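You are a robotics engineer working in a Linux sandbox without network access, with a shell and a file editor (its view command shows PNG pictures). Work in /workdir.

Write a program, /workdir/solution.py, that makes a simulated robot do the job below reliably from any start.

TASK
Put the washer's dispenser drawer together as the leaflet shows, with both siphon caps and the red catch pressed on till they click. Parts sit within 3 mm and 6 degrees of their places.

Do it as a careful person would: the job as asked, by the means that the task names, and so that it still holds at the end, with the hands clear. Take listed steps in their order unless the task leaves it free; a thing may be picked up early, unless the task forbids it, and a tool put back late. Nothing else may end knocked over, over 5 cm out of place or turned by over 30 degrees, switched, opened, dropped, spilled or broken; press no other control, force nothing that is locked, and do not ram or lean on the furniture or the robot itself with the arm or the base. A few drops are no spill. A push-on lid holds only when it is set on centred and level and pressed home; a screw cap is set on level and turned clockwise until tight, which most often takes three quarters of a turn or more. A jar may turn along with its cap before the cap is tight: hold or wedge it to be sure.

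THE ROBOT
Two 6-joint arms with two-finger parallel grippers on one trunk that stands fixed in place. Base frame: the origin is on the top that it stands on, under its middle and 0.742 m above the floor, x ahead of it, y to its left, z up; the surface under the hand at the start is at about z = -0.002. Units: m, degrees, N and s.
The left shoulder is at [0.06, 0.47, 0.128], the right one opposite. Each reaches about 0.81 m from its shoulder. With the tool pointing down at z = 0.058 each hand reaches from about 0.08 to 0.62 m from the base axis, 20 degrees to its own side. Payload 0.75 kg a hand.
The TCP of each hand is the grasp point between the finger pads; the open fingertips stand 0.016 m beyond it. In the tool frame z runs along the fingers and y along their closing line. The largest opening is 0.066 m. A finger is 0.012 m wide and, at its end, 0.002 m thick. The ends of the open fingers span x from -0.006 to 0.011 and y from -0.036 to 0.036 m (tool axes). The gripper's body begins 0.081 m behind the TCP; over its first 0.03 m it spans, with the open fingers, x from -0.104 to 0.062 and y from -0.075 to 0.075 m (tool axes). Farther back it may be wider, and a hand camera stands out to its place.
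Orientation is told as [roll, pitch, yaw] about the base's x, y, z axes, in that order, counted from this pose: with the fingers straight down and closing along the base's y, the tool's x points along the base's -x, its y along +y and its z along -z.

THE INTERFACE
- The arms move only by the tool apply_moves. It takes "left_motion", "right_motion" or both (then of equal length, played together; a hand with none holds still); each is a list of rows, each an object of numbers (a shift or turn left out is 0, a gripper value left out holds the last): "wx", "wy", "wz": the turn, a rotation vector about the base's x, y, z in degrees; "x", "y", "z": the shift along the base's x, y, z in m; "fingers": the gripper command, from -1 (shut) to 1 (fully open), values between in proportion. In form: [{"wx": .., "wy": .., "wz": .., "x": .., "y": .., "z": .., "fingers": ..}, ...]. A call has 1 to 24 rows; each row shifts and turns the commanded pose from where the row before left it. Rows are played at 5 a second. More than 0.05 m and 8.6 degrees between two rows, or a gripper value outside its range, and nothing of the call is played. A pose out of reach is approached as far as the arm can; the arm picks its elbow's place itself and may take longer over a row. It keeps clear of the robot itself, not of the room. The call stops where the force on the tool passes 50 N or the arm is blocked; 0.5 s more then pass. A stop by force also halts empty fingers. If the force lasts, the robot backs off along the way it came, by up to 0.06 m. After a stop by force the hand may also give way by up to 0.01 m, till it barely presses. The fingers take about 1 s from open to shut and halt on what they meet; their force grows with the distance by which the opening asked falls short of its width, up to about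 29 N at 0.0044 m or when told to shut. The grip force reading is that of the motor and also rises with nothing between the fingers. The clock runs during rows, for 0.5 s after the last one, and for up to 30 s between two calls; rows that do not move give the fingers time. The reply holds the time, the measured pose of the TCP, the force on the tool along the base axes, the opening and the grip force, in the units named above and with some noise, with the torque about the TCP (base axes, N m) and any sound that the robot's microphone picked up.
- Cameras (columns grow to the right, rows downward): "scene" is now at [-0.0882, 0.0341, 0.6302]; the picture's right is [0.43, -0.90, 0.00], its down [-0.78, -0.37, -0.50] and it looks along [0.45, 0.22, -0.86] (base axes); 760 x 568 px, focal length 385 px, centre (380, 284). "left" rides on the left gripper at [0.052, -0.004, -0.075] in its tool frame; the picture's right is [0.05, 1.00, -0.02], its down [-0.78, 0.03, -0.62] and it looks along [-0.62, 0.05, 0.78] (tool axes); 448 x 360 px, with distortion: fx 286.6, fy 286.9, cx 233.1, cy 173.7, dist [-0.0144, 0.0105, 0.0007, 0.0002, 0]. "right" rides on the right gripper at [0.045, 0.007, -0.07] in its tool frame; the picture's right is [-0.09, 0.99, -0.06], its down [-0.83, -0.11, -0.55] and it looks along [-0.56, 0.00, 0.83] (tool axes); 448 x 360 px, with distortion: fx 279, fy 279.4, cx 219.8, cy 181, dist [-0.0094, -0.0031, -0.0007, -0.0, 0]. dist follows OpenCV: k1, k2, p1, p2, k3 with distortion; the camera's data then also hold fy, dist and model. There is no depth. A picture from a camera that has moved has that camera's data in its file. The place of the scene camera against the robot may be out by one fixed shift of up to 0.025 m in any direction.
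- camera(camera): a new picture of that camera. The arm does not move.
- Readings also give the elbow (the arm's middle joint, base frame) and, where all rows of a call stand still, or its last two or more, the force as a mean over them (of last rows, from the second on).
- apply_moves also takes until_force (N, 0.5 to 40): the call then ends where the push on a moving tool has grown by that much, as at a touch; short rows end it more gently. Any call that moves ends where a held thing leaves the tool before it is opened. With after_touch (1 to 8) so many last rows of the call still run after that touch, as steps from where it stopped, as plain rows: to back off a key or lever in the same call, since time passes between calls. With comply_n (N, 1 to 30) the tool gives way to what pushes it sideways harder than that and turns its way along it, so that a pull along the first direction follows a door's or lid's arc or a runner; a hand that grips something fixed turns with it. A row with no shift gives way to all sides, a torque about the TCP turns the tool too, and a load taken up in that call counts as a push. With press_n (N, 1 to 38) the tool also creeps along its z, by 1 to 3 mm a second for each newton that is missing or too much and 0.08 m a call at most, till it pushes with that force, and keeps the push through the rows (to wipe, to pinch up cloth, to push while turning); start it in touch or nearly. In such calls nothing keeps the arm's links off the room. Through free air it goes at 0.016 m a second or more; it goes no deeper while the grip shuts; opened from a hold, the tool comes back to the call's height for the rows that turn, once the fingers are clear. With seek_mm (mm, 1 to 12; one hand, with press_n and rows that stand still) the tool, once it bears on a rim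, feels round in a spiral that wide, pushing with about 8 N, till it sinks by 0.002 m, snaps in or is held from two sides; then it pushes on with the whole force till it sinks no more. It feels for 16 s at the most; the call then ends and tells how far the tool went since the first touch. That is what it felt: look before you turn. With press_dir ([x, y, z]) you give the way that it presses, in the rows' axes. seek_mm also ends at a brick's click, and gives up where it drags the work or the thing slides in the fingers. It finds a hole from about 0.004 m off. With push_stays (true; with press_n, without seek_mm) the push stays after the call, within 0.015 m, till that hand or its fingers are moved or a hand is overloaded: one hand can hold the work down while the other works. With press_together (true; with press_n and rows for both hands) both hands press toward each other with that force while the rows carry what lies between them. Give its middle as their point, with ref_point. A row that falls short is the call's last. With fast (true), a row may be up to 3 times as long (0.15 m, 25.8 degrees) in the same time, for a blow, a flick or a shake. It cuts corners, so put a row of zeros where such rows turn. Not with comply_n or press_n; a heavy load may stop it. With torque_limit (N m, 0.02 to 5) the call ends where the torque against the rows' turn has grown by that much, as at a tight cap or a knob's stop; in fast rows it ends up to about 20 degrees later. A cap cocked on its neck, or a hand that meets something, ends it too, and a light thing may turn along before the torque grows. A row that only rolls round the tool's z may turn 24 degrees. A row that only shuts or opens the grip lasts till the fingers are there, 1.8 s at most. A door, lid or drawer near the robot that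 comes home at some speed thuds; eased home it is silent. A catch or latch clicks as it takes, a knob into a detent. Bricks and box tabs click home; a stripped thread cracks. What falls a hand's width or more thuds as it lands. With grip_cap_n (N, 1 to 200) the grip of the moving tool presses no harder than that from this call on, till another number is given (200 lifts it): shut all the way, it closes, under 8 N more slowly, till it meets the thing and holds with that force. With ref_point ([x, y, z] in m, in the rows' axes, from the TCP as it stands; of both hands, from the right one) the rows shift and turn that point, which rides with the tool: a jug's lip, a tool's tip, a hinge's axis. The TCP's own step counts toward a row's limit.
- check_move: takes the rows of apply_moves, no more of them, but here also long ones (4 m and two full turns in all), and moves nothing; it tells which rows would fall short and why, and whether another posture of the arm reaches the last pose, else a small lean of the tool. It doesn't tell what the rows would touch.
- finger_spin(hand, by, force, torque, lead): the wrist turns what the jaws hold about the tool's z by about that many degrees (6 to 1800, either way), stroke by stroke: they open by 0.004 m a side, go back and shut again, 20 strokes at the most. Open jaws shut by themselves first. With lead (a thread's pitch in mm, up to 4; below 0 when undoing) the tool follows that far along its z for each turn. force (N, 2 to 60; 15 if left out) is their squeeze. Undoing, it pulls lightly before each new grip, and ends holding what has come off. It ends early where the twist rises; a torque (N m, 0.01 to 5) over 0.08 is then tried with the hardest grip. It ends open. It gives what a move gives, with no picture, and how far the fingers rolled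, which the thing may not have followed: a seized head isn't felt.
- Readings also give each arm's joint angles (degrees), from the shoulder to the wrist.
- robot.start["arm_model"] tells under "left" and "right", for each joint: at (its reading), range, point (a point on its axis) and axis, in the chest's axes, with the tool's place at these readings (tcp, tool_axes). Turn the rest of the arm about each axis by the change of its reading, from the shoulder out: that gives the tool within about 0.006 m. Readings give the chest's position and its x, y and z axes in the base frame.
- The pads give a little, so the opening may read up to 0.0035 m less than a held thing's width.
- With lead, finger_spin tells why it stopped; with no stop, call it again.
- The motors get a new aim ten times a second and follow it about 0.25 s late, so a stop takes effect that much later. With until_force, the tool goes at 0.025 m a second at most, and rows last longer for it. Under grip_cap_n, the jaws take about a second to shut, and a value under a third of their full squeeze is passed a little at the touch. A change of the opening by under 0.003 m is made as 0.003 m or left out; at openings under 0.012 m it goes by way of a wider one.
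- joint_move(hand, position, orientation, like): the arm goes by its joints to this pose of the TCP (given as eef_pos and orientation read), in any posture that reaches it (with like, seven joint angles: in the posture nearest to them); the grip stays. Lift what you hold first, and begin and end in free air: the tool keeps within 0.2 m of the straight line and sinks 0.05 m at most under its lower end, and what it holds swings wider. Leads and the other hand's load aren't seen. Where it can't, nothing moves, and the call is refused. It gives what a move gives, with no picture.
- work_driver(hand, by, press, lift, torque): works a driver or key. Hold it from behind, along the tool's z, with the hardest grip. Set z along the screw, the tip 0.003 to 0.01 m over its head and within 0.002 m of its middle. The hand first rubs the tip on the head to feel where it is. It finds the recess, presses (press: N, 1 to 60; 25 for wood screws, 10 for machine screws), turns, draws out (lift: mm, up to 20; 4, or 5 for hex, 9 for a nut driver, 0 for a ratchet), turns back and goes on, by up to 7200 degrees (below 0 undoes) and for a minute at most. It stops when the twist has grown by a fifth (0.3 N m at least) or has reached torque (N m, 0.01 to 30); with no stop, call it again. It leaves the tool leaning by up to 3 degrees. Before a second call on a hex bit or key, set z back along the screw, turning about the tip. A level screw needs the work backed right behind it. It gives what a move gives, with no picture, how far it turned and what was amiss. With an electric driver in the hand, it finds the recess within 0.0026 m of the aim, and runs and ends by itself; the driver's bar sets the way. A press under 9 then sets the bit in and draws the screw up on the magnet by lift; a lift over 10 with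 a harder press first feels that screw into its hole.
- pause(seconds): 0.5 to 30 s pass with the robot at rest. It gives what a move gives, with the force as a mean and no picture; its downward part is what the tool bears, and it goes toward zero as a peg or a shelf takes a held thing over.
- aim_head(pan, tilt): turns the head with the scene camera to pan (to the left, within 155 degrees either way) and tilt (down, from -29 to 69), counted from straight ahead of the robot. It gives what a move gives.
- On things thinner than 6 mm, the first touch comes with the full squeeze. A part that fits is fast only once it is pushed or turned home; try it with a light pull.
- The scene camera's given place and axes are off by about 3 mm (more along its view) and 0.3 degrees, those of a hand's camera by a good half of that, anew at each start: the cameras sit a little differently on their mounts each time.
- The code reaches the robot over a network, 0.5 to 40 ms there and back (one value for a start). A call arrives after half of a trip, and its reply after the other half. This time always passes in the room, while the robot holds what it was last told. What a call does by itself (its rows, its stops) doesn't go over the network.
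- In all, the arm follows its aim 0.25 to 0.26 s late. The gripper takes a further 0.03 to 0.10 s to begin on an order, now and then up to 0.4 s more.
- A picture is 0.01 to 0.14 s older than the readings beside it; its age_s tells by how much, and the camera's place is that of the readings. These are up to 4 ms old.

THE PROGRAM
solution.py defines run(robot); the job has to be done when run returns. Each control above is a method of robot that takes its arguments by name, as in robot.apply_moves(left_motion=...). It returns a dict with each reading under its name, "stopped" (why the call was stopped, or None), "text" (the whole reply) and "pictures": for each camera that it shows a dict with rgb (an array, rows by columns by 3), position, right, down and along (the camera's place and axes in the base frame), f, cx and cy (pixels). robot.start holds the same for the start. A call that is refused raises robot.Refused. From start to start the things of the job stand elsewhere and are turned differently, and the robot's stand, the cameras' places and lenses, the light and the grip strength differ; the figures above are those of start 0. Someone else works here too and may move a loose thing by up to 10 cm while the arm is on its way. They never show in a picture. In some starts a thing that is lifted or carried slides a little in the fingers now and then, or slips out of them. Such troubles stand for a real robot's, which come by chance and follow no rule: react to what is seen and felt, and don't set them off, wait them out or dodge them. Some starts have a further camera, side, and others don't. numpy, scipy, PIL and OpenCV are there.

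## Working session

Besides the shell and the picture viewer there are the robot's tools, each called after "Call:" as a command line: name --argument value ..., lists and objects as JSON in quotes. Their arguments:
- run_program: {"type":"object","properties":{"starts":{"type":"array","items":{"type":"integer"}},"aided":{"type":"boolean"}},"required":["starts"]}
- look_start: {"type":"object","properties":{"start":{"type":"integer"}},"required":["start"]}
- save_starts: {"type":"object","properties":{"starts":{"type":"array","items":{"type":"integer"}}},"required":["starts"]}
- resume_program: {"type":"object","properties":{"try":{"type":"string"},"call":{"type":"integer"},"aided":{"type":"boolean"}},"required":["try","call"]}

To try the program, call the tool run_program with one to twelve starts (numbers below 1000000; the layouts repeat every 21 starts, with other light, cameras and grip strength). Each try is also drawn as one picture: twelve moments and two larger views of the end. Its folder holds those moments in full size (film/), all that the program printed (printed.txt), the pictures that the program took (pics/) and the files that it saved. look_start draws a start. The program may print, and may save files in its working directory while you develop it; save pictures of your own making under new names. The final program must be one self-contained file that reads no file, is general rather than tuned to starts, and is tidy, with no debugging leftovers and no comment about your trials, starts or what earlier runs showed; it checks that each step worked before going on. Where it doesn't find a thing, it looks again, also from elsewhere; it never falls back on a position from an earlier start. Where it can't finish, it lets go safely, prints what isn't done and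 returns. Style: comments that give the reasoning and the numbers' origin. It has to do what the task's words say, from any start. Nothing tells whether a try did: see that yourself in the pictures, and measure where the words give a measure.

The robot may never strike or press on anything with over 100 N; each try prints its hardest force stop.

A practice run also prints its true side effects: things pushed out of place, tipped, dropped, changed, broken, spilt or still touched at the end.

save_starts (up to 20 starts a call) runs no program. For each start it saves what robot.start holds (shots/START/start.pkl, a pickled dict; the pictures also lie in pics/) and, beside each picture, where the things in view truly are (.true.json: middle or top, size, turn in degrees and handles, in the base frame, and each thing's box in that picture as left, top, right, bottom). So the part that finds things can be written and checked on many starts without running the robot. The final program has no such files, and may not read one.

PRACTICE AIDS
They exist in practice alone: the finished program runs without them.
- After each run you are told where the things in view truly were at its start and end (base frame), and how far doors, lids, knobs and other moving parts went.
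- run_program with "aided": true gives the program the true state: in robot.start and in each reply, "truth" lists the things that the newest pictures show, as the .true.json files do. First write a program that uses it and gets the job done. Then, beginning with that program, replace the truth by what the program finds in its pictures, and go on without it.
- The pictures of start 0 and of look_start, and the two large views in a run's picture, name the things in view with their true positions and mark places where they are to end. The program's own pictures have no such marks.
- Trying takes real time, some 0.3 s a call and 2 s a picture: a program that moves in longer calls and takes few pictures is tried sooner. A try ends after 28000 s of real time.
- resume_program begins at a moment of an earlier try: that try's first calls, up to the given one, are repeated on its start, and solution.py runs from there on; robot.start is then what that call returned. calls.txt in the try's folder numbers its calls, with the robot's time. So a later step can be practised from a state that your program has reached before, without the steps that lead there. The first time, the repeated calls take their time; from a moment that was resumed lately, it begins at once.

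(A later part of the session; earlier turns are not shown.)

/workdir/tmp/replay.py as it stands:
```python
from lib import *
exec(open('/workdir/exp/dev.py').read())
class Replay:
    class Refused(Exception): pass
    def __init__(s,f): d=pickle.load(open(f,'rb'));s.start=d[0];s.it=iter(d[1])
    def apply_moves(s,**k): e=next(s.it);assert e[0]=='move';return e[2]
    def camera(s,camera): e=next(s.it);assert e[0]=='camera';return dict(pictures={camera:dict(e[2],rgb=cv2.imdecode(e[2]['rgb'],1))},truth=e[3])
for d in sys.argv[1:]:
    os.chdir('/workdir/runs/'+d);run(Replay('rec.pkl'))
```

```bash
cd /workdir && cat src/g_world.py src/h_space.py
```

```text
# ----------------------------------------------------------------------------------------
# What is known about the room: one Kalman filter over the arms' errors and all the things
# ----------------------------------------------------------------------------------------

def lever(offset):
    """Carries a small shift and turn about one point over to a point at `offset` from it."""
    return np.block([[np.eye(3), -cross_matrix(offset)], [np.zeros((3, 3)), np.eye(3)]])


def twice(rotation):
    return np.kron(np.eye(2), rotation)


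def spread_of(mm, degrees):
    return np.diag(np.r_[np.ones(3) * mm * MM, np.ones(3) * degrees * DEG] ** 2)


class Thing:
    """`pose` is None until it is found, and in the tool's frame while it has a `holder`."""

    def __init__(self, name, model, slot):
        self.name, self.model, self.slot = name, model, slot
        self.pose = self.holder = self.on = self.last_seen = None
        self.checked = self.doubted = self.handled = False
        self.lead = 0.0  # how much better the pictures fit it this way round than the other


class World:
    """The state is 18 errors of each arm, the parts' common scale, the table's height, and a
    shift and a turn of each thing. Every fitted outline corrects all of them, so the arms get
    calibrated on the very parts that they handle."""

    SCALE, TABLE = 36, 37
    # Joint offsets (degrees), base (mm, degrees) and camera (mm, degrees) before any picture.
    ARM_DOUBT = np.r_[np.array([0.8, 0.7, 0.7, 2.2, 2.2, 2.2]) * DEG, [5 * MM] * 3, [0.6 * DEG] * 3,
                      np.array([2.5, 1.5, 3.0]) * MM, [0.3 * DEG] * 3]

    def __init__(self, robot):
        self.robot = robot
        self.arms = [Arm(robot, "left"), Arm(robot, "right")]
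        kinds = [("drawer", DRAWER), ("fascia", FASCIA), ("softener insert", SOFTENER_INSERT),
                 ("bleach insert", BLEACH_INSERT), ("block", BLOCK), ("gate", GATE),
                 ("softener cap", SOFTENER_CAP), ("bleach cap", BLEACH_CAP), ("catch", CATCH)]
        self.things = [Thing(name, model, slice(38 + 6 * i, 44 + 6 * i))
                       for i, (name, model) in enumerate(kinds)]
        self.scale, self.table = 1.0, 0.0
        self.bare = np.ones(MAP_SIZE[::-1], bool)  # where nothing unknown stands
        self.doubt_all()

    def __getitem__(self, name):
        return next(thing for thing in self.things if thing.name == name)

    def doubt_all(self):
        self.cov = np.diag(np.r_[self.ARM_DOUBT, self.ARM_DOUBT, 0.05, 8 * MM,
                                 np.zeros(6 * len(self.things))] ** 2)

    def put(self, thing, T, spread, on=None, holder=None):
        """Start a thing's estimate afresh: on the table, on another thing or in a hand."""
        thing.pose, thing.on, thing.holder = T, on, holder
        follows = np.zeros((6, len(self.cov)))
        if on is not None:
            follows[:, on.slot] = lever(T[:3, 3] - on.pose[:3, 3])
            follows[:3, self.SCALE] = (T[:3, 3] - on.pose[:3, 3]) / self.scale
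        elif holder is None:
            follows[2, [self.TABLE, self.SCALE]] = 1, (T[2, 3] - self.table) / self.scale
        shared = follows @ self.cov
        self.cov[thing.slot], self.cov[:, thing.slot] = shared, shared.T
        self.cov[thing.slot, thing.slot] = shared @ follows.T + spread

    def loosen(self, thing, spread):
        """Allow for a thing having moved, together with whatever sits on it."""
        follows = np.zeros((len(self.cov), 6))
        for other in self.load_of(thing):
            follows[other.slot] = lever(other.pose[:3, 3] - thing.pose[:3, 3])
        self.cov += follows @ spread @ follows.T

    def load_of(self, thing):
        return [thing] + [rider for other in self.placed() if other.on is thing for rider in self.load_of(other)]

    def lose(self, thing):
        for other in self.load_of(thing):
            if other.pose is not None:
                other.last_seen = self.middle(other)
            other.pose = other.holder = None
            other.checked = other.doubted = False

    def held_by(self, arm):
        return next((thing for thing in self.things if thing.holder is arm), None)

    def middle(self, thing):
        T = thing.holder.tool() @ thing.pose if thing.holder else thing.pose
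        return apply(T, thing.model.shape.middle * self.scale)

    def sight(self, view, T, in_hand):
        """A pose in the camera's frame, and how that changes with the arm's errors."""
        arm, first = view.arm, 18 * self.arms.index(view.arm)
        tool, camera = arm.tool(view.q), view.camera()
        T = tool @ T if in_hand else T
        H = np.zeros((6, len(self.cov)))
        H[:, first + 12:first + 18] = -lever(T[:3, 3] - camera[:3, 3]) @ twice(tool[:3, :3])
        if not in_hand:
            joints = twice(arm.base()[:3, :3]) @ arm.chain.jacobian(view.q + arm.errors[:6])
            H[:, first:first + 6] = -lever(T[:3, 3] - tool[:3, 3]) @ joints
            H[:, first + 6:first + 12] = -lever(T[:3, 3] - arm.chain.shoulder)
        return inverse(camera) @ T, twice(camera[:3, :3].T) @ H

    def expect(self, view, thing):
        """Where a picture should show a thing, that pose's Jacobian, and one picture's noise."""
        guess, H = self.sight(view, thing.pose, thing.holder is not None)
        frame = view.arm.mount() if thing.holder else view.camera()
        H[:, thing.slot] = twice(frame[:3, :3].T)
        H[:3, self.SCALE] = -guess[:3, 3] / self.scale
        # Edges show some tenths of a millimetre off, which falsifies small things' distance.
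        shape = thing.model.shape
        error = 0.7 * MM / np.linalg.norm(shape.high - shape.low)
        ray = np.r_[guess[:3, 3], 0, 0, 0] * error
        noise = np.outer(ray, ray) + spread_of(0.15, 0.5 * error / DEG)
        if not thing.holder:
            # What the 18 errors leave unexplained of an arm's pose.
            noise += lever(guess[:3, 3]) @ spread_of(0.3, 0.1) @ lever(guess[:3, 3]).T
        return guess, H, noise

    def correct(self, fit, guess, H, noise):
        shared = self.cov @ H.T
        gain = shared @ np.linalg.inv(np.eye(6) + fit.information @ (H @ shared + noise))
        step = gain @ (fit.pull + fit.information @ difference(fit.pose, guess))
        self.cov -= gain @ fit.information @ shared.T
        self.cov = (self.cov + self.cov.T) / 2
        for i, arm in enumerate(self.arms):
            arm.errors = arm.errors + step[18 * i:18 * i + 18]
        self.scale, self.table = self.scale + step[self.SCALE], self.table + step[self.TABLE]
        for thing in self.things:
            if thing.pose is not None:
                thing.pose = nudged(thing.pose, step[thing.slot])

    def find_fingers(self, arm, data, width):
        """The fingertips' place in the picture shows where the camera really sits."""
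        view, tips = View(arm, data, width), fingertip_model(width)
        guess, H = self.sight(view, np.eye(4), True)
        noise = spread_of(0.4, 1.0)
        fit = search_fit(Picture(data), tips, 1.0, guess, H @ self.cov @ H.T + noise)
        if fit.support > 0.6 and fit.surprise < 25:
            self.correct(fit, guess, H, noise)

    def placed(self):
        return [thing for thing in self.things if thing.pose is not None and thing.holder is None]

    def corners(self, thing):
        return apply(thing.pose, thing.model.shape.corners * self.scale)

    def in_front(self, view, thing, guess):
        """The things that may hide some of this one, with their poses in the camera's frame."""
        def cone(model, T):
            middle = apply(T, model.shape.middle * self.scale)
            radius = 0.6 * np.linalg.norm(model.shape.high - model.shape.low)
            return unit(middle), math.asin(min(1, radius / np.linalg.norm(middle)))

        way, angle = cone(thing.model, guess)
        result = []
        for other in self.things:
            if other is not thing and other.pose is not None and other.holder in (None, view.arm):
                T = inverse(view.arm.mount() if other.holder else view.camera()) @ other.pose
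                other_way, other_angle = cone(other.model, T)
                if way @ other_way > math.cos(angle + other_angle):
                    # A held part's edges also vanish in front of a thing of its own colour.
                    blends = thing.holder and other.model.colour == thing.model.colour
                    result.append((other.model, T, 4 if blends else 1))
        return result

    def fit(self, view, thing, looser=np.zeros((6, 6)), search=True):
        guess, H, noise = self.expect(view, thing)
        spread = H @ self.cov @ H.T + noise + H[:, thing.slot] @ looser @ H[:, thing.slot].T
        fit = (search_fit if search else Fit)(view.picture, thing.model, self.scale, guess, spread,
                                              self.in_front(view, thing, guess))
        fit.good = fit.support > 0.5 and fit.evidence > 25 and fit.surprise < 25
        return fit

    def refit(self, view, thing, fit):
        """A clearly better fit, if the thing has shifted on its ground or between the pads."""
        before = thing.pose
        if thing.holder:
            # It can slide down and pivot about the line between the pads.
            down, about = -thing.holder.tool()[2, :3], lever(before[:3, 3] - PAD)
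            play = about @ spread_of((2.5, 0.3, 2.5), (1, 5, 1)) @ about.T
            starts = [(0.003 * slide + 0.002 * abs(pivot),
                       pose(turn_y(pivot * DEG), PAD + slide * MM * down) @ shifted(before, -PAD))
                      for slide in (0, 4, 8) for pivot in (0, -10, 10, -20, 20, -32, 32)]
        else:
            play = spread_of((4, 4, 0.1), (0.1, 0.1, 6)) if thing.on is None else spread_of(3, 4)
            starts = [(0, before)]
        best = (fit.support + 0.08 if fit.good else 0.6, before, fit)
        for handicap, thing.pose in starts:
            trial = self.fit(view, thing, play, search=not handicap)
            if trial.good and trial.support - handicap > best[0]:
                best = (trial.support - handicap, thing.pose, trial)
        thing.pose = best[1]
        if best[2] is not fit:
            self.loosen(thing, play)
        return best[2]

    def track(self, view, thing):
        """Use what a picture shows of a known thing."""
        guess = self.expect(view, thing)[0]
        expected = Outline(view.picture, thing.model, self.scale, guess, self.in_front(view, thing, guess))
        if expected.weight.sum() < 40:
            return
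        fit = self.fit(view, thing)
        if expected.share > 0.25 and not (fit.good and fit.support > 0.85):
            fit = self.refit(view, thing, fit)
        if fit.good:
            self.correct(fit, *self.expect(view, thing))
            view.fits[thing] = fit
            if thing.model.two_ended and thing.on is None and thing.holder is None and thing.lead < 3:
                self.weigh_ends(view, thing)
        elif expected.share > 0.3 and not thing.holder:
            view.missed.add(thing)
            thing.doubted |= view.within(expected, "table") > 0.4

    def weigh_ends(self, view, thing):
        """Compare a thing with itself turned end for end, and turn it if that fits better."""
        T, model = thing.pose, thing.model
        turned = turn_z(math.pi) @ T[:3, :3]
        if model is CATCH:
            turned = T[:3, :3] @ turn_y(math.pi)
        rival = model.resting(turned, apply(T, model.shape.middle * self.scale), self.table, self.scale)
        looser = spread_of((4, 4, 0), (0, 0, 2))
        if model is CATCH:
            seen = view.fits[thing].pose
            thing.lead += self.slot_shows(view, seen) - self.slot_shows(view, seen @ inverse(T) @ rival)
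        else:
            ours = self.fit(view, thing, looser)
            thing.pose = rival
            theirs = self.fit(view, thing, looser)
            thing.pose = T
            thing.lead += 4 * (ours.support - theirs.support) * ramp(min(ours.share, theirs.share), 0.4, 0.8)
        if thing.lead < -0.2:
            thing.lead *= -1
            self.put(thing, rival, looser + spread_of(0.3, 0.3))
            fit = self.fit(view, thing)
            if fit.good:
                self.correct(fit, *self.expect(view, thing))

    def slot_shows(self, view, T):
        """Positive if the catch, at T in the camera's frame, shows a slot in its foot, else negative.

        Across a slot the brightness changes; the grooves of the other end run that way and don't.
        """
        facing = T[:3, 2] @ unit(T[:3, 3])
        face = np.array([[(x, y, 0) for x in range(-5, 6)] for y in range(-7, 8)]) * MM * self.scale
        uv = view.picture.project(apply(T, face))
        if facing < 0.25 or not view.picture.shows(uv).all():
            return 0.0
        profile = np.log(pixels_at(np.float32(view.picture.rgb[..., 0]), uv).mean(1) + 5)
        uneven = np.ptp(profile - np.linspace(profile[0], profile[-1], len(profile)))
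        pixels = np.linalg.norm(uv[0, 5] - uv[-1, 5])
        return 1.5 * ramp(pixels, 7, 22) * ramp(facing, 0.3, 0.7) * np.clip(uneven / 0.08 - 2.2, -1, 1)

    def find(self, thing, views):
        """Look for a thing on the table in these pictures."""
        model, best = thing.model, (1.35, None, None, None)
        self.lose(thing)
        known = [self.corners(other) for other in self.placed()]
        for rank, rest in enumerate(model.rests):
            # A hollow part's plain sides fit its outline as well as its open top does, so the
            # way that it stands best gets a head start.
            handicap = 0.2 * bool(rank)
            for view in views if best[0] < 1.85 - handicap else ():
                taken = sum(map(view.covered, known), np.zeros_like(view.picture.hidden))
                taken = cv2.dilate(taken, np.ones((7, 7))) > 0
                for score, T in view.guesses(model, rest, self.scale, self.table, taken):
                    if score + 1.05 - handicap > best[0]:
                        self.put(thing, T, spread_of((6, 6, 0.3), (0.3, 0.3, 10)))
                        fit = self.fit(view, thing, search=False)
                        merit = score + fit.support + 0.1 * math.log2(0.01 + fit.evidence / 100) - handicap
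                        if fit.good and merit > best[0] and view.within(fit.outline, "table") < 0.3:
                            best = (merit, view, T, fit)
        _, first, T, fit = best
        thing.pose, thing.lead = None, 0.0
        if first is not None:
            self.put(thing, T, spread_of((50, 50, 0.3), (0.3, 0.3, 30)))
            self.correct(fit, *self.expect(first, thing))
            for view in sorted(views, key=lambda v: (v.arm is not first.arm, np.abs(v.q - first.q).sum())):
                self.track(view, thing)

    def find_on(self, thing, ground, places, spread, views):
        """Look for a thing at some likely poses on another one."""
        best = (0, None)
        for T in places:
            self.put(thing, ground.pose @ T, spread, on=ground)
            fits = [self.fit(view, thing, search=False) for view in views]
            merit = sum(fit.evidence * (fit.support - 0.5) for fit, view in zip(fits, views)
                        if fit.good and view.within(fit.outline, thing.model.colour) > 0.3)
            best = max(best, (merit, T), key=lambda option: option[0])
        thing.pose = None
        if best[0] > 10:
            self.put(thing, ground.pose @ best[1], spread, on=ground)
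            for view in views:
                self.track(view, thing)

    def note_bare(self, view):
        self.bare |= view.from_above(view.colours["table"], self.table) > 0.5

    def unknown_heights(self):
        """Where no table was seen, something as tall as the leaflet may stand."""
        known = np.uint8(self.bare | (MAP_XY[..., 0] < 0.2))  # nearer than that stands the robot
        for thing in self.placed():
            outline = cv2.convexHull(cells_of(self.corners(thing)))
            cv2.fillConvexPoly(known, outline, 1)
            cv2.polylines(known, [outline], True, 1, 12)
        self.bare = known > 0
        known = ndimage.binary_fill_holes(cv2.morphologyEx(known, cv2.MORPH_CLOSE, np.ones((15, 15))))
        return np.minimum(2.5 * CELL * cv2.distanceTransform(np.uint8(~known), cv2.DIST_L2, 5), 0.27)

    def picture(self, arm):
        return self.robot.camera(camera=arm.hand)["pictures"][arm.hand]

    def look(self, arm):
        view = View(arm, self.picture(arm), arm.width)
        # Let the joint offsets drift a little, so that they fit best where the arm now works.
        joints = np.arange(6) + 18 * self.arms.index(arm)
        self.cov[joints, joints] += (0.02 * DEG) ** 2
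        if self.held_by(arm):
            down = np.r_[arm.tool()[2, :3] * 1.2 * MM, 0, 0, 0]
            self.loosen(self.held_by(arm), np.outer(down, down) + spread_of(0.1, 0.15))
        for thing in sorted(self.things, key=lambda thing: thing.holder is None):
            if thing.pose is not None and thing.holder in (None, arm):
                self.track(view, thing)
        return view


# ----------------------------------------------------------------------------------------
# Free space and routes
# ----------------------------------------------------------------------------------------

def skin(corners, spacing):
    """Points along all the lines between a small solid's corners."""
    points = np.vstack([np.linspace(a, b, int(np.linalg.norm(b - a) / spacing) + 2)
                        for a, b in itertools.combinations(corners, 2)])
    kept = np.unique((points / spacing).round(), axis=0, return_index=True)[1]
    return np.vstack([corners, points[kept]])


FINGER_SKIN = np.vstack([skin(FINGER_END, 6 * MM), skin(FINGER_ROOT[8:], 15 * MM)])
# The finger rail, the big camera on the -x side, and the gripper's motor up to the wrist.
BODY_SKIN = np.vstack([skin(block(*box) * MM, 18 * MM) for box in (
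    (16, 75, (-100, -72)), ((-100, -50), 28, (-135, -96)), ((-60, 35), 35, (-230, -95)))])


def hand_points(arm, width):
    camera = block(10, 10, (-17, 3)) * MM + arm.bracket[:3, 3]
    return np.vstack(finger_solids(width, [FINGER_SKIN]) + [BODY_SKIN, camera])


class Space:
    """A height map of the table and what stands on it, but for the things `without`."""

    # The head's post leans back from the base frame's origin.
    POST_FOOT, POST_WAY, POST_RADIUS = np.array([0, 0, 0.12]), unit([-0.3, 0, 1]), 0.028

    def __init__(self, world, without=()):
        self.floor = world.table
        self.top = world.unknown_heights() + np.float32(world.table)
        stands = [((0, 0), 0.055, 0.075), ((0, 0), 0.037, 0.135)]
        stands += [(arm.chain.shoulder[:2], 0.065, 0.16) for arm in world.arms]
        for place, radius, height in stands:
            self._raise(rod(radius / MM, (0, height / MM)) * MM + np.r_[place, 0], [])
        for thing in world.things:
            if thing.pose is not None and thing.holder is None and thing not in without:
                for solid in thing.model.shape.parts:
                    corners = [apply(thing.pose, part * world.scale) for part in solid]
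                    self._raise(corners[0], corners[1:] if thing.pose[2, 2] > 0.99 else [])
        self._grown = {}

    def _raise(self, corners, hollows):
        layer = np.full_like(self.top, -1)
        for part, height in [(corners, corners[:, 2].max())] + [(h, h[:, 2].min()) for h in hollows]:
            cv2.fillConvexPoly(layer, cv2.convexHull(cells_of(part)), float(height))
        np.maximum(self.top, layer, self.top)

    def heights(self, points, margin):
        """The highest thing within `margin` of each point, seen from above."""
        if margin not in self._grown:
            disc = cv2.getStructuringElement(cv2.MORPH_ELLIPSE, (2 * round(margin / CELL) + 1,) * 2)
            self._grown[margin] = cv2.dilate(self.top, disc)
        cells = cells_of(points).clip(0, MAP_SIZE - 1)
        return self._grown[margin][cells[:, 1], cells[:, 0]]

    def gap(self, points, margin):
        """The least height of points over everything that is within `margin` beside them."""
        post = np.linalg.norm(np.cross(points - self.POST_FOOT, self.POST_WAY), axis=1).min()
        return min((points[:, 2] - self.heights(points, margin)).min(), post - self.POST_RADIUS)


def joint_line(arm, a, b, step):
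    """Joint readings from a to b, about `step` of the tool's way apart and slower at both ends."""
    poses = [arm.chain.tool(q) for q in np.linspace(a, b, 7)]
    ways = np.array([difference(T, U) for T, U in zip(poses[1:], poses)])
    rows = max(np.linalg.norm(ways[:, :3], axis=1).sum() / step,
               np.linalg.norm(ways[:, 3:], axis=1).sum() / (6 * DEG), np.abs(b - a).max() / (7 * DEG))
    t = np.linspace(0, 1, int(rows) + 3)[1:]
    return list(a + np.outer(t - 0.06 * np.sin(2 * math.pi * t), b - a))


def drawn_in(arm, q, rise, reach):
    """The posture with the wrist higher and at most `reach` from the shoulder."""
    T, points, _ = arm.chain.frames(q)
    wrist = points[3] + rise * UP - arm.chain.shoulder
    out = np.linalg.norm(wrist[:2])
    wrist[:2] *= min(1, math.sqrt(max(reach ** 2 - wrist[2] ** 2, 0.2 ** 2)) / out)
    result = arm.chain.joints(shifted(T, arm.chain.shoulder + wrist - points[3]), q)
    if result is None:
        return q
    return result if arm.strain(result) < 3 else np.r_[result[:3], q[3:]]


def route(arm, goal, space, points, step):
    """The lowest of a few arched ways to `goal` that keeps these points of the tool clear."""
    def gap(q):
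        return space.gap(apply(arm.tool(q), points), 16 * MM)

    wanted = min(22 * MM, gap(arm.q) - 2 * MM, gap(goal) - 2 * MM)
    best = (-math.inf, None)
    for rise, reach in [(0, 1), (0.04, 0.59), (0.1, 0.58), (0.1, 0.45), (0.2, 0.5), (0.12, 0.3)]:
        stops = [arm.q, goal]
        if rise:
            stops[1:1] = [drawn_in(arm, q, rise, reach) for q in stops]
        path = [q for a, b in zip(stops, stops[1:]) for q in joint_line(arm, a, b, step)]
        least = min(map(gap, path + list((np.array(path[1:]) + path[:-1]) / 2)))
        if least >= wanted:
            return path
        best = max(best, (least, path), key=lambda option: option[0])
    if best[0] < min(wanted, 0) - 0.01:
        raise Trouble("there is no clear way for the arm")
    return best[1]


def viewpoints(arm, space, target, distance, tilts):
    """Clear postures, with their costs, from which the hand's camera looks at a point.

    The camera is aimed some 35 degrees off the fingers, so a tilt of 35 looks straight down.
    """
    mount, points = arm.mount(), hand_points(arm, OPEN)
    for yaw, (rank, tilt) in itertools.product(range(0, 360, 20), enumerate(tilts)):
        rotation = turn_z(yaw * DEG) @ FINGERS_DOWN @ turn_y(tilt * DEG)
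        T = pose(rotation, target - rotation @ (mount[:3, 3] + mount[:3, 2] * distance))
        q = arm.joints_for(T)
        if arm.strain(q) < 5 and space.gap(apply(T, points), 16 * MM) > 18 * MM:
            yield arm.strain(q) + 0.6 * rank + 0.3 * np.abs(q - arm.q).max(), q
```

```bash
cd /workdir && cat src/i_plan.py src/j_task.py
```

```text
# ----------------------------------------------------------------------------------------
# The leaflet's steps, and choosing a hand and a grip for each
# ----------------------------------------------------------------------------------------

class Grip:
    """The pads pinch `width` mm at `point` of a part. They close along the part's y axis turned
    by `yaw`, and the hand leans by `lean` degrees about that line, camera side up."""

    def __init__(self, point, width, yaw, lean, cost=0.0, deeper=0.0):
        self.point, self.width, self.cost = np.array(point) * MM, width * MM, cost
        self.rotation = turn_z(yaw * DEG) @ FINGERS_DOWN @ turn_y(lean * DEG)
        self.pad = PAD - [0, 0, deeper * MM]

    def tool(self, scale):
        return pose(self.rotation, self.point * scale - self.rotation @ self.pad)

    def opening(self, scale, spare):
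        return min(OPEN, self.width * scale + spare)


# Leans with their costs. A part that stands is taken from above, leaning only for reach. One
# that lies has to turn by a right angle: about half of it at the table and half at its seat.
FROM_ABOVE = [(0, 0), (12, 0.3), (-12, 0.3), (24, 1), (-24, 1.2), (34, 2)]
ASLANT = [(40, 0), (45, 0.2), (35, 0.2), (-45, 2), (-50, 2)]


def grips(point, width, yaws, leans, cost=0.0, deeper=0.0):
    return [Grip(point, width, yaw, lean, cost + extra, deeper) for yaw in yaws for lean, extra in leans]


class Step:
    """A part, its seat on its `ground` (mm), and the height over that where it meets the rim."""

    def __init__(self, name, ground, seat, mouth, all_grips, clicks=False):
        self.name, self.ground, self.grips, self.clicks = name, ground, all_grips, clicks
        self.seat, self.mouth = np.array(seat) * MM, mouth * MM


INSERT_GRIPS = grips((0, 0, 42), 52.4, [90], FROM_ABOVE) + grips((0, 0, 42), 52.4, [90], ASLANT, 3)
CAP_GRIPS = (grips((0, 0, 48), 23, [0], ASLANT + FROM_ABOVE, deeper=2.5)
             + grips((0, 0, 33), 18, [0], [(90, 0), (-90, 0), (70, 1), (-70, 1), (110, 1), (-110, 1),
                                           (135, 2), (-135, 2)], deeper=2))
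CATCH_GRIPS = grips((0, 0, 12), 28, [90], ASLANT + FROM_ABOVE + [
    (90, 0), (-90, 0), (70, 1), (-70, 1), (110, 1), (-110, 1), (135, 2), (-135, 2)], deeper=-0.5)
STEPS = [
    Step("gate", "drawer", (-28.5, 23.5, 3), 33, grips((0, 0, 42), 8, [0], FROM_ABOVE)),
    Step("catch", "drawer", (34, 75.5, 30), 11, CATCH_GRIPS, clicks=True),
    Step("bleach insert", "drawer", (34, 30.5, 3), 33, INSERT_GRIPS),
    Step("softener insert", "drawer", (34, -41.5, 3), 53, INSERT_GRIPS),
    Step("bleach cap", "bleach insert", (0, 0, 5), 31, CAP_GRIPS, clicks=True),
    Step("softener cap", "softener insert", (0, 0, 5), 31, CAP_GRIPS, clicks=True),
    Step("fascia", "drawer", (0, -99.8, 5), 51, grips((0, -1.35, 59), 13.9, [0, 180], FROM_ABOVE)),
]

PICK_SPARE, DROP_SPARE = 16 * MM, 8 * MM  # how much wider than the part the jaws open


def backed_off(T, by):
    return shifted(T, -by * T[:3, 2])


class Planner:
    def __init__(self, world, step):
        self.world, self.step, self.thing = world, step, world[step.name]
        self.space = Space(world, [self.thing])

    def cost(self, arm, poses, opening):
        """The cost of passing through these tool poses, the first of which is the grip's own."""
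        cost = max(arm.strain(arm.joints_for(T)) for T in poses)
        if cost < math.inf:
            points = hand_points(arm, opening)
            tips = points[:, 2] > -15 * MM
            for T in poses:
                placed = apply(T, points)
                if self.space.gap(placed[tips], 0) < MM or self.space.gap(placed[~tips], 4 * MM) < 4 * MM:
                    return math.inf
                cost += 0.7 * (self.space.gap(placed[tips], 4 * MM) < MM)
                cost += 0.7 * (self.space.gap(placed[~tips], 16 * MM) < 8 * MM)
        return cost

    def options(self, T, picking, rise, among=None):
        """For each (arm, grip) that works on the part at T: its cost and the part's best twin."""
        scale, result = self.world.scale, {}
        for arm, grip in among or itertools.product(self.world.arms, self.step.grips):
            opening = grip.opening(scale, PICK_SPARE if picking else DROP_SPARE)
            for twin in self.thing.model.twins:
                tool = T @ twin @ grip.tool(scale)
                if abs(tool[2, 1]) < 0.14 and tool[2, 2] < -0.45:
                    poses = [tool, shifted(tool, rise * UP)] + [backed_off(tool, 0.045)] * picking
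                    cost = self.cost(arm, poses, opening) + grip.cost / 2
                    if cost < result.get((arm, grip), [math.inf])[0]:
                        result[arm, grip] = cost, twin
        return result

    def spots(self, arms):
        """Free places on the table within easy reach of these arms, best first."""
        shape = self.thing.model.shape
        room = cv2.distanceTransform(np.uint8(self.space.top < self.world.table + MM), cv2.DIST_L2, 5) * CELL
        room -= np.sort(shape.high - shape.low)[0] / 2
        cost = 8 * np.maximum(0.06 - room, 0) + 100 * ((room < 0.014) | (MAP_XY[..., 0] < 0.1))
        for arm in self.world.arms:
            reach = np.linalg.norm(MAP_XY - arm.chain.shoulder[:2], axis=2)
            cost += 100 * (reach < 0.2) + 40 * (reach - 0.36) ** 2 * (arm in arms)
        for _ in range(14):
            at = np.unravel_index(cost.argmin(), cost.shape)
            if cost[at] < 100:
                yield cost[at], MAP_XY[at]
                cost[np.linalg.norm(MAP_XY - MAP_XY[at], axis=2) < 0.035] = 100

    def plan(self, seat):
        """The next (arm, grip, twin to take, goal): the seat's twin, or else a stop on the table.

        A stop lets the other hand take over, or the same one with another grip.
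        """
        world, model = self.world, self.thing.model
        picks = self.options(self.thing.pose, True, 0.035)
        ends = self.options(seat, False, self.step.mouth + 0.02)
        best = (math.inf, None)
        for key in picks.keys() & ends.keys():
            if picks[key][0] + ends[key][0] < best[0]:
                best = (picks[key][0] + ends[key][0], (*key, picks[key][1], ends[key][1], False))
        if picks and ends:
            first, last = (min(choice, key=lambda key: choice[key][0]) for choice in (picks, ends))
            least = 5 + picks[first][0] + ends[last][0]
            for spot_cost, spot in self.spots({first[0], last[0]}):
                for (rank, rest), yaw in itertools.product(enumerate(model.rests), range(0, 360, 30)):
                    if least + spot_cost + rank >= best[0] or yaw >= 360 / len(model.twins) and abs(rest[2, 2]) > 0.9:
                        continue
                    stop = model.resting(turn_z(yaw * DEG) @ rest, spot, world.table, world.scale)
                    if self.space.heights(apply(stop, model.shape.points * world.scale), 12 * MM).max() > world.table + MM:
                        continue
                    drops = self.options(stop, False, 0.035, picks)
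                    again = self.options(stop, True, 0.035, ends) if drops else {}
                    if again:
                        key = min(drops, key=lambda key: picks[key][0] + drops[key][0])
                        cost = 5 + spot_cost + rank + picks[key][0] + drops[key][0] \
                            + min(again[other][0] + ends[other][0] for other in again)
                        if cost < best[0]:
                            best = (cost, (*key, picks[key][1], stop @ drops[key][1], True))
        self.total = best[0]
        return best[1]


# ----------------------------------------------------------------------------------------
# The job
# ----------------------------------------------------------------------------------------

# Points of the table whose pictures together cover what each hand reaches.
SURVEY = {"left": [(0.33, 0.5), (0.36, 0.3), (0.38, 0.1), (0.18, 0.08), (0.1, 0.26)],
          "right": [(0.33, -0.3), (0.38, -0.08), (0.25, 0.1), (0.12, -0.17)]}
FARTHER = [(0.2, -0.33), (0.05, -0.12), (0.05, 0.14), (0.2, 0.35), (0.2, 0.62), (0.38, -0.5)]


class Job:
    def __init__(self, robot):
        self.world = World(robot)
        self.parked = set()
        self.clicked = set()

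    # Moving about

    def go(self, arm, T):
        """Rise clear, travel, and come down on T, with the other arm out of the way."""
        for other in self.world.arms:
            if other is not arm:
                self.park(other)
        self.parked.discard(arm)
        self.travel(arm, T)

    def park(self, arm):
        if arm not in self.parked:
            self.travel(arm, pose(FINGERS_DOWN, arm.chain.shoulder + [0.22, 0, 0.12]))
            self.parked.add(arm)

    def travel(self, arm, T):
        space, points, load = Space(self.world), hand_points(arm, arm.width), self.world.held_by(arm)
        if load:
            points = np.vstack([points, apply(load.pose, load.model.shape.points * self.world.scale)])

        def clear_over(U):
            for _ in range(8):
                higher = shifted(U, 0.015 * UP)
                if space.gap(apply(U, points), 16 * MM) > 22 * MM or arm.strain(arm.joints_for(higher)) == math.inf:
                    break
                U = higher
            return U

        start, end = clear_over(arm.tool()), clear_over(T)
        if arm.joints_for(end) is None:
            raise Trouble("a pose is out of reach")
        if start[2, 3] > arm.tool()[2, 3]:
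            arm.move(start)
        arm.follow(route(arm, arm.joints_for(end), space, points, 0.025 if load else 0.035))
        if end is not T:
            arm.move(T)

    # Finding things

    def view_of(self, target, distance, tilts=(20, 10, 0, -10), arms=None, dislike=lambda way: 0):
        """Take a picture of a point. `dislike` is a cost on the direction that it is seen from."""
        options = [(cost + dislike(-(arm.tool(q) @ arm.mount())[:3, 2]) + (arm in self.parked)
                    + 3 * bool(self.world.held_by(arm)), arm, q)
                   for arm in arms or self.world.arms
                   for cost, q in viewpoints(arm, Space(self.world), target, distance, tilts)]
        if not options:
            return None
        _, arm, q = min(options, key=lambda option: option[0])
        self.go(arm, arm.tool(q))
        if arm.width < 0.06 and not self.world.held_by(arm):
            arm.fingers(OPEN)
        return self.world.look(arm)

    def survey(self):
        world, views = self.world, []
        for arm in world.arms:
            for place in SURVEY[arm.hand]:
                view = self.view_of(np.r_[place, 0], 0.38, arms=[arm])
                if view and not any(earlier.arm is arm for earlier in views):
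                    for width in (0.02, 0.04, OPEN):
                        arm.fingers(width)
                        world.find_fingers(arm, world.picture(arm), arm.width)
                views += [view] * bool(view)
        for thing in world.things:
            self.identify(thing, views)
        world.bare[:] = False
        for view in views:
            world.note_bare(view)

    def identify(self, thing, views):
        """Look for a thing in these pictures: at its seat, on its stand, or on the table."""
        world = self.world
        for step in STEPS:
            if step.name == thing.name and thing.handled and world[step.ground].pose is not None:
                seats = [pose(None, step.seat * world.scale + rise * MM * UP) for rise in (0, 5)]
                world.find_on(thing, world[step.ground], seats, spread_of((1.5, 1.5, 3), 3), views)
        if thing.pose is None and thing.model is GATE and world["block"].pose is not None:
            # It stands in the block's slot or on the ledge beside that.
            places = [pose(None, np.array([x, y, 5]) * MM * world.scale)
                      for x in (-10, 0, 10) for y in (-17, 0, 17)]
            world.find_on(thing, world["block"], places, spread_of((4, 4, 0.5), 3), views)
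        if thing.pose is None:
            world.find(thing, views)

    def locate(self, thing):
        """Make sure of a thing's place and of which way round it is."""
        world = self.world
        places = [np.r_[place, 0] for place in FARTHER + SURVEY["left"] + SURVEY["right"]]
        if thing.last_seen is not None:
            near = np.r_[thing.last_seen[:2], 0]
            places = [near] + sorted(places, key=lambda place: np.linalg.norm(place - near))
        for place in [None] + places:
            view = None if place is None else self.view_of(place, 0.33, (20, 35, 5, -10))
            if view:
                world.note_bare(view)
                self.identify(thing, [view])
            if thing.pose is not None and (thing.checked or self.inspect(thing)):
                return
        raise Trouble("the %s can't be found" % thing.name)

    def inspect(self, thing):
        """Close pictures from different sides, till they agree with the estimate and tell its ends."""
        world, shape, ways = self.world, thing.model.shape, []
        distance = 0.12 + 0.6 * np.linalg.norm(shape.high - shape.low)
        for _ in range(4):
            in_doubt = thing.model.two_ended and thing.on is None and thing.lead < 1
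            # The catch's ends differ in their faces, the fascia's sides likewise.
            telling = thing.pose[:3, 2 if thing.model is CATCH else 1] * in_doubt

            def dislike(way):
                return sum(4 * max(way @ other, 0) ** 4 for other in ways) - 6 * min(abs(way @ telling), 0.7)

            view = self.view_of(world.middle(thing), distance, (15, 0, 30, -15), dislike=dislike)
            if view is None or thing.pose is None:
                break
            ways.append(-view.camera()[:3, 2])
            thing.checked |= thing in view.fits and view.fits[thing].support > 0.65
            if thing.checked and (thing.lead >= 1 or not in_doubt):
                break
        if not thing.checked:
            world.lose(thing)
        return thing.checked

    def watch(self, arm, *things):
        """A picture in which these things have to be where they are thought to be."""
        view = self.world.look(arm)
        for thing in things:
            if thing.pose is None or thing in view.missed:
                self.world.lose(thing)
                raise Trouble("the %s isn't where it was" % thing.name)

    # Handling them

    def seat_of(self, step):
        return self.world[step.ground].pose @ pose(None, step.seat * self.world.scale)

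    def pick(self, thing, arm, grip, twin):
        world, planned = self.world, thing.pose

        def aim(back):
            if not thing.model.alike(thing.pose, planned, 12 * MM, 12 * DEG):
                raise Trouble("the %s lies otherwise than planned" % thing.name)
            return backed_off(thing.pose @ twin @ grip.tool(world.scale), back)

        self.go(arm, aim(0.045))
        arm.fingers(grip.opening(world.scale, PICK_SPARE))
        self.watch(arm, thing)
        arm.settle(aim(0.025), PAD, 1.5 * MM)
        self.watch(arm, thing)
        arm.settle(aim(0), PAD, 0.8 * MM, 3)
        arm.fingers(0)
        if not -5.5 * MM < arm.width - grip.width * world.scale < 2.5 * MM:
            arm.fingers(grip.opening(world.scale, PICK_SPARE))
            arm.move(backed_off(arm.tool(), 0.04))
            world.lose(thing)
            raise Trouble("the grip on the %s missed" % thing.name)
        # The jaws centre the part and square it to themselves.
        wanted = inverse(twin @ grip.tool(world.scale))
        off = difference(inverse(arm.tool()) @ thing.pose @ twin @ pose(None, grip.point * world.scale),
                         wanted @ twin @ pose(None, grip.point * world.scale)) * [1, 0, 1, 0, 1, 0]
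        held = nudged(pose(None, PAD), off) @ shifted(wanted, -PAD) @ twin
        about = lever(held[:3, 3] - PAD)
        world.put(thing, held, about @ spread_of((1.2, 0.7, 1.2), (1.5, 2.5, 1.5)) @ about.T, holder=arm)
        thing.handled = True
        arm.move(shifted(arm.tool(), 0.035 * UP), 0.008, free=False)
        self.watch(arm, thing)

    def lower(self, thing, seat, ground, mouth, home):
        """Take a held part down to seat(), feeling for the rim. `home` is how near counts as there."""
        world, arm = self.world, thing.holder
        watched = [thing] + [ground] * bool(ground)

        def aim(rise):
            return shifted(seat(), rise * UP) @ inverse(thing.pose)

        def height():
            return (arm.tool() @ thing.pose)[2, 3] - seat()[2, 3]

        self.go(arm, aim(mouth + 0.02))
        self.watch(arm, *watched)
        rise = mouth + 4 * MM
        for _ in range(6):
            arm.settle(aim(rise), thing.pose[:3, 3], 1.5 * MM)
            self.watch(arm, *watched)
            arm.settle(aim(rise - MM), thing.pose[:3, 3], 0.5 * MM)
            free = arm.force[2]
            while height() - rise < 2.5 * MM and arm.force[2] - free < 10 and rise > -8 * MM:
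                rise -= 3 * MM
                arm.move(aim(rise), free=False)
            if height() < home:
                return
            rise = height() + 4 * MM
            if ground:
                world.loosen(world["drawer"], spread_of((1, 1, 0), (0, 0, 0.5)))
        arm.move(aim(mouth + 0.02), free=False)
        raise Trouble("the %s doesn't go in" % thing.name)

    def let_go(self, thing, opening, ground):
        arm = thing.holder
        spread = spread_of(1.5, 2) if ground else spread_of((3, 3, 1), (1.5, 1.5, 4))
        self.world.put(thing, arm.tool() @ thing.pose, spread, on=ground)
        if ground:
            self.world.loosen(self.world["drawer"], spread_of((1, 1, 0), (0, 0, 0.5)))
        arm.fingers(opening)
        arm.move(shifted(arm.tool(), 0.03 * UP), 0.008, free=False)
        self.watch(arm, thing)

    def press(self, step, arm):
        """Push a part home with the shut fingertips, harder and harder till it clicks."""
        world, thing = self.world, self.world[step.name]
        top = apply(thing.pose, [0, 0, thing.model.shape.high[2] * world.scale])
        planner, options = Planner(world, step), []
        for arm, yaw, (lean, cost) in itertools.product(world.arms, range(0, 360, 15), FROM_ABOVE):
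            rotation = turn_z(yaw * DEG) @ FINGERS_DOWN @ turn_y(lean * DEG)
            tip = np.array([4.5 - 5 * np.sign(lean), 0, 16.5]) * MM
            T = pose(rotation, top - rotation @ tip)
            cost += planner.cost(arm, [T, shifted(T, 0.025 * UP)], 0) + 2 * (arm in self.parked)
            if cost < math.inf:
                options.append((cost + 0.3 * np.abs(arm.joints_for(T) - arm.q).max(), arm, rotation, tip))
        if not options:
            raise Trouble("no hand gets at the %s" % step.name)
        _, arm, rotation, tip = min(options, key=lambda option: option[0])

        def aim(rise):
            top = apply(thing.pose, [0, 0, thing.model.shape.high[2] * world.scale])
            return pose(rotation, top + rise * UP - rotation @ tip)

        self.go(arm, aim(0.025))
        self.watch(arm, thing)
        arm.fingers(0)
        arm.settle(aim(3 * MM), tip)
        clicks = arm.clicks
        arm.move(aim(0), free=False)
        for force in range(5, 60, 5):
            arm.push(aim(0), force)
            if arm.clicks > clicks or arm.force[2] > 38:
                break
        arm.move(aim(0.025), free=False)
        arm.fingers(0.05)
        world.loosen(thing, spread_of((0.5, 0.5, 3), 1))
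        if arm.clicks > clicks:
            self.clicked.add(step.name)
        self.watch(arm, thing)

    def at_seat(self, step, within):
        thing = self.world[step.name]
        return thing.on is self.world[step.ground] and thing.pose is not None \
            and thing.model.alike(thing.pose, self.seat_of(step), within, 6 * DEG)

    def advance(self, step):
        """Do the next thing that this step needs. True once there is nothing left to do."""
        world = self.world
        thing, ground = world[step.name], world[step.ground]
        for needed in (world["drawer"], ground, thing):
            if not needed.holder:
                self.locate(needed)
        if step.clicks and step.name not in self.clicked and self.at_seat(step, 8 * MM):
            self.press(step, None)
        elif self.at_seat(step, 3 * MM):
            return True
        else:
            plan = Planner(world, step).plan(self.seat_of(step))
            if plan is None:
                raise Trouble("no grip takes the %s to its place" % step.name)
            arm, grip, twin, goal, is_stop = plan
            self.pick(thing, arm, grip, twin)
            clicks = arm.clicks
            if is_stop:
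                self.lower(thing, lambda: goal, None, 0, 4 * MM)
            else:
                self.lower(thing, lambda: self.seat_of(step) @ goal, ground, step.mouth * world.scale,
                           (7 if step.clicks else 2.5) * MM)
            if arm.clicks > clicks:
                self.clicked.add(step.name)
            self.let_go(thing, grip.opening(world.scale, DROP_SPARE), None if is_stop else ground)
        return False


def run(robot):
    job = Job(robot)
    job.survey()
    for step in STEPS:
        for _ in range(6):
            try:
                if job.advance(step):
                    break
            except Trouble as trouble:
                print("%s: %s" % (step.name, trouble))
                if job.world[step.name].holder:
                    return
        else:
            print("Not done:", step.name)
    for arm in job.world.arms:
        job.park(arm)
```

```bash
cd /workdir && cat exp/dev.py tmp/dry.py tmp/ed.py tmp/lg.sh; wc -l tmp/fake.py tmp/fakephys.py tmp/replay.py tmp/snap.py
```

```text
import pickle,time,traceback
LOGF=None;NOW=dict(call=0,t=0,truth=None);REC=[]
def log(*a): LOGF.write('[%d %.0fs] '%(NOW['call'],NOW['t'])+' '.join(map(str,a))+'\n');LOGF.flush()
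def r1(v,k=1e3): return '('+' '.join('%.1f'%(x*k) for x in np.ravel(v))+')'
def short(n): return {'softener insert':'sI','bleach insert':'bI','softener cap':'sC','bleach cap':'bC'}.get(n,n)
class Spy:
    def __init__(s,r): s.r=r;s.start=r.start;s.Refused=r.Refused
    def apply_moves(s,**k):
        NOW['call']+=1;r=s.r.apply_moves(**k);NOW['t']=r['t'];h=[x[:-7] for x in k if x.endswith('_motion')][0]
        REC.append(('move',k,{a:b for a,b in r.items() if a!='pictures'}))
        extra=[l for l in r['text'].split('\n') if l and not l.startswith(('t:','left_','right_','chest','head ','left joints','right joints'))]
        if r['stopped'] or extra: log('  TEXT',r['stopped'],extra)
        return r
    def camera(s,**k):
        NOW['call']+=1;r=s.r.camera(**k);NOW['truth']=r.get('truth');d=dict(r['pictures'][k['camera']]);d['rgb']=cv2.imencode('.png',d['rgb'])[1]
        REC.append(('camera',k,d,r.get('truth')));return r
def wrap(cls,name,before=None,after=None):
    f=getattr(cls,name)
    def g(*a,**k):
        if before: before(*a,**k)
        r=f(*a,**k)
        if after: after(r,*a,**k)
        return r
    setattr(cls,name,g)
def overlay(w,v,name):
    z=2;im=cv2.resize(v.picture.rgb[:,:,::-1],None,fx=z,fy=z,interpolation=cv2.INTER_CUBIC)
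    for th in w.things:
        if th.pose is None or th.holder not in(None,v.arm): continue
        G=w.expect(v,th)[0];o=Outline(v.picture,th.model,w.scale,G,w.in_front(v,th,G))
        for q in o.uv: cv2.circle(im,tuple((((q+.5)*z-.5)*16).round().astype(int).tolist()),16,(255,0,255) if th in v.fits else (0,255,255),-1,cv2.LINE_AA,4)
    cv2.imwrite(name,im)
def after_look(v,w,arm):
    v.call=NOW['call'];log('  look',arm.hand[0],' '.join('%s %.2f/%d/%.0f'%(short(t.name),f.support,f.evidence,f.surprise) for t,f in v.fits.items()),'MISSED %s'%[t.name for t in v.missed] if v.missed else '')
    if w.placed(): overlay(w,v,'v%03d.jpg'%NOW['call'])
SNAP={}
def before_look(w,arm):
    SNAP[NOW['call']+1]=dict(hand=arm.hand,arms=[(a.errors.copy(),a.q.copy(),a.width) for a in w.arms],scale=w.scale,table=w.table,cov=w.cov.copy(),things=[(t.pose,t.holder and t.holder.hand,t.on and t.on.name,t.lead) for t in w.things])
wrap(World,'look',before_look,after_look)
wrap(World,'lose',lambda w,t:t.pose is not None and log('  lose',t.name))
CTX={}
def after_play(r,a,rows):
    c=CTX.get('f')
    if c:
        try: log('    ',c(a),'F',r1(a.force,1),'w %.1f'%(a.width*1e3))
        except Exception: pass
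wrap(Arm,'_play',after=after_play)
def rel(A,B):
    D=inverse(B)@A;return r1(D[:3,3])+r1(turn_vector(D[:3,:3]),1/DEG)
def b_pick(j,th,arm,g,tw):
    log('PICK',th.name,arm.hand,'lean %.0f'%(math.atan2(g.rotation[2,0],-g.rotation[2,2])/DEG),'at',r1(j.world.middle(th)),'lead %.1f'%th.lead,'s %.3f table %.1f'%(j.world.scale,j.world.table*1e3),'expect w %.1f'%(g.width*j.world.scale*1e3))
    CTX['f']=lambda a:'in hand '+rel(inverse(th.pose),g.tool(j.world.scale)) if th.holder else rel(a.tool(),th.pose@tw@g.tool(j.world.scale));CTX['g']=g
def b_lower(j,th,seat,*a):
    log('LOWER',th.name,'to',r1(seat()[:3,3]));CTX['f']=lambda a:rel(a.tool()@th.pose,seat())+' hand'+rel(inverse(th.pose),CTX['g'].tool(j.world.scale))
def b_press(j,st,*a):
    log('PRESS',st.name);th=j.world[st.name];CTX['f']=lambda a:r1(apply(inverse(j.seat_of(st))@a.tool(),[.0045,0,.0165])-[0,0,th.model.shape.high[2]*j.world.scale])
def b_adv(j,st):
    CTX['f']=None;th=j.world[st.name]
    log('STEP',st.name,rel(th.pose,j.seat_of(st)) if th.pose is not None and th.on is j.world[st.ground] else '')
wrap(Job,'pick',b_pick);wrap(Job,'lower',b_lower);wrap(Job,'press',b_press);wrap(Job,'advance',b_adv)
wrap(Job,'let_go',lambda *a:CTX.update(f=None));wrap(Job,'inspect',lambda j,t:log('INSPECT',t.name,'%.1f'%t.lead))
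wrap(Trouble,'__init__',lambda s,m:log('TROUBLE',m))
wrap(Job,'identify',after=lambda r,j,t,v:log('found',t.name,None if t.pose is None else r1(j.world.middle(t))+' up %.2f lead %.1f n %d'%(t.pose[2,2],t.lead,sum(t in x.fits for x in v))))
_run=run
def run(robot):
    global LOGF
    LOGF=open('log.txt','w');NOW.update(call=0,t=0);REC.clear();SNAP.clear();t=time.process_time()
    try: _run(Spy(robot))
    except Exception: print(traceback.format_exc()[-700:]);log(traceback.format_exc())
    log('END cpu %.0f'%(time.process_time()-t));pickle.dump((robot.start,REC,SNAP),open('rec.pkl','wb'))
from fake import *
if sys.argv[1]!='-': exec(open(sys.argv[1]).read())
os.makedirs('/tmp/dry',exist_ok=True);os.chdir('/tmp/dry');os.system('rm -f /tmp/dry/*')
for s in eval(sys.argv[2]):
    t=time.time();r=Fake(s);run(r);print(s,r.calls,r.pics,r.rows,r.events,'%.0f s'%(time.time()-t),report(r),flush=True)
import glob
def edit(f,*pairs):
    p=glob.glob('/workdir/src/%s_*.py'%f)[0] if len(f)==1 else '/workdir/'+f;s=open(p).read()
    for a,b in zip(pairs[::2],pairs[1::2]):
        if isinstance(a,tuple):
            i=s.index(a[0]);j=s.index(a[1],i+1) if a[1] else len(s);s=s[:i]+b+s[j:]
        else:
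            assert s.count(a)==1,(s.count(a),a);s=s.replace(a,b)
    open(p,'w').write(s)
#!/bin/bash
# lg.sh run_start from_call to_call
d=$(printf "/workdir/runs/%03d_start%s" ${1%_*} ${1#*_}); [ "$1" = dry ] && d=/tmp/dry
awk -v a=$2 -v b=$3 '{n=substr($1,2)+0} n>=a && n<=b' $d/log.txt | sed 's/ hand([^F]*F/ F/; s/ [0-9]*s\]  */] /; s/-0\.0/0/g; s/ w [0-9.]*$//' | cut -c1-${4:-150}
   82 tmp/fake.py
   43 tmp/fakephys.py
    9 tmp/replay.py
   28 tmp/snap.py
  162 total
```

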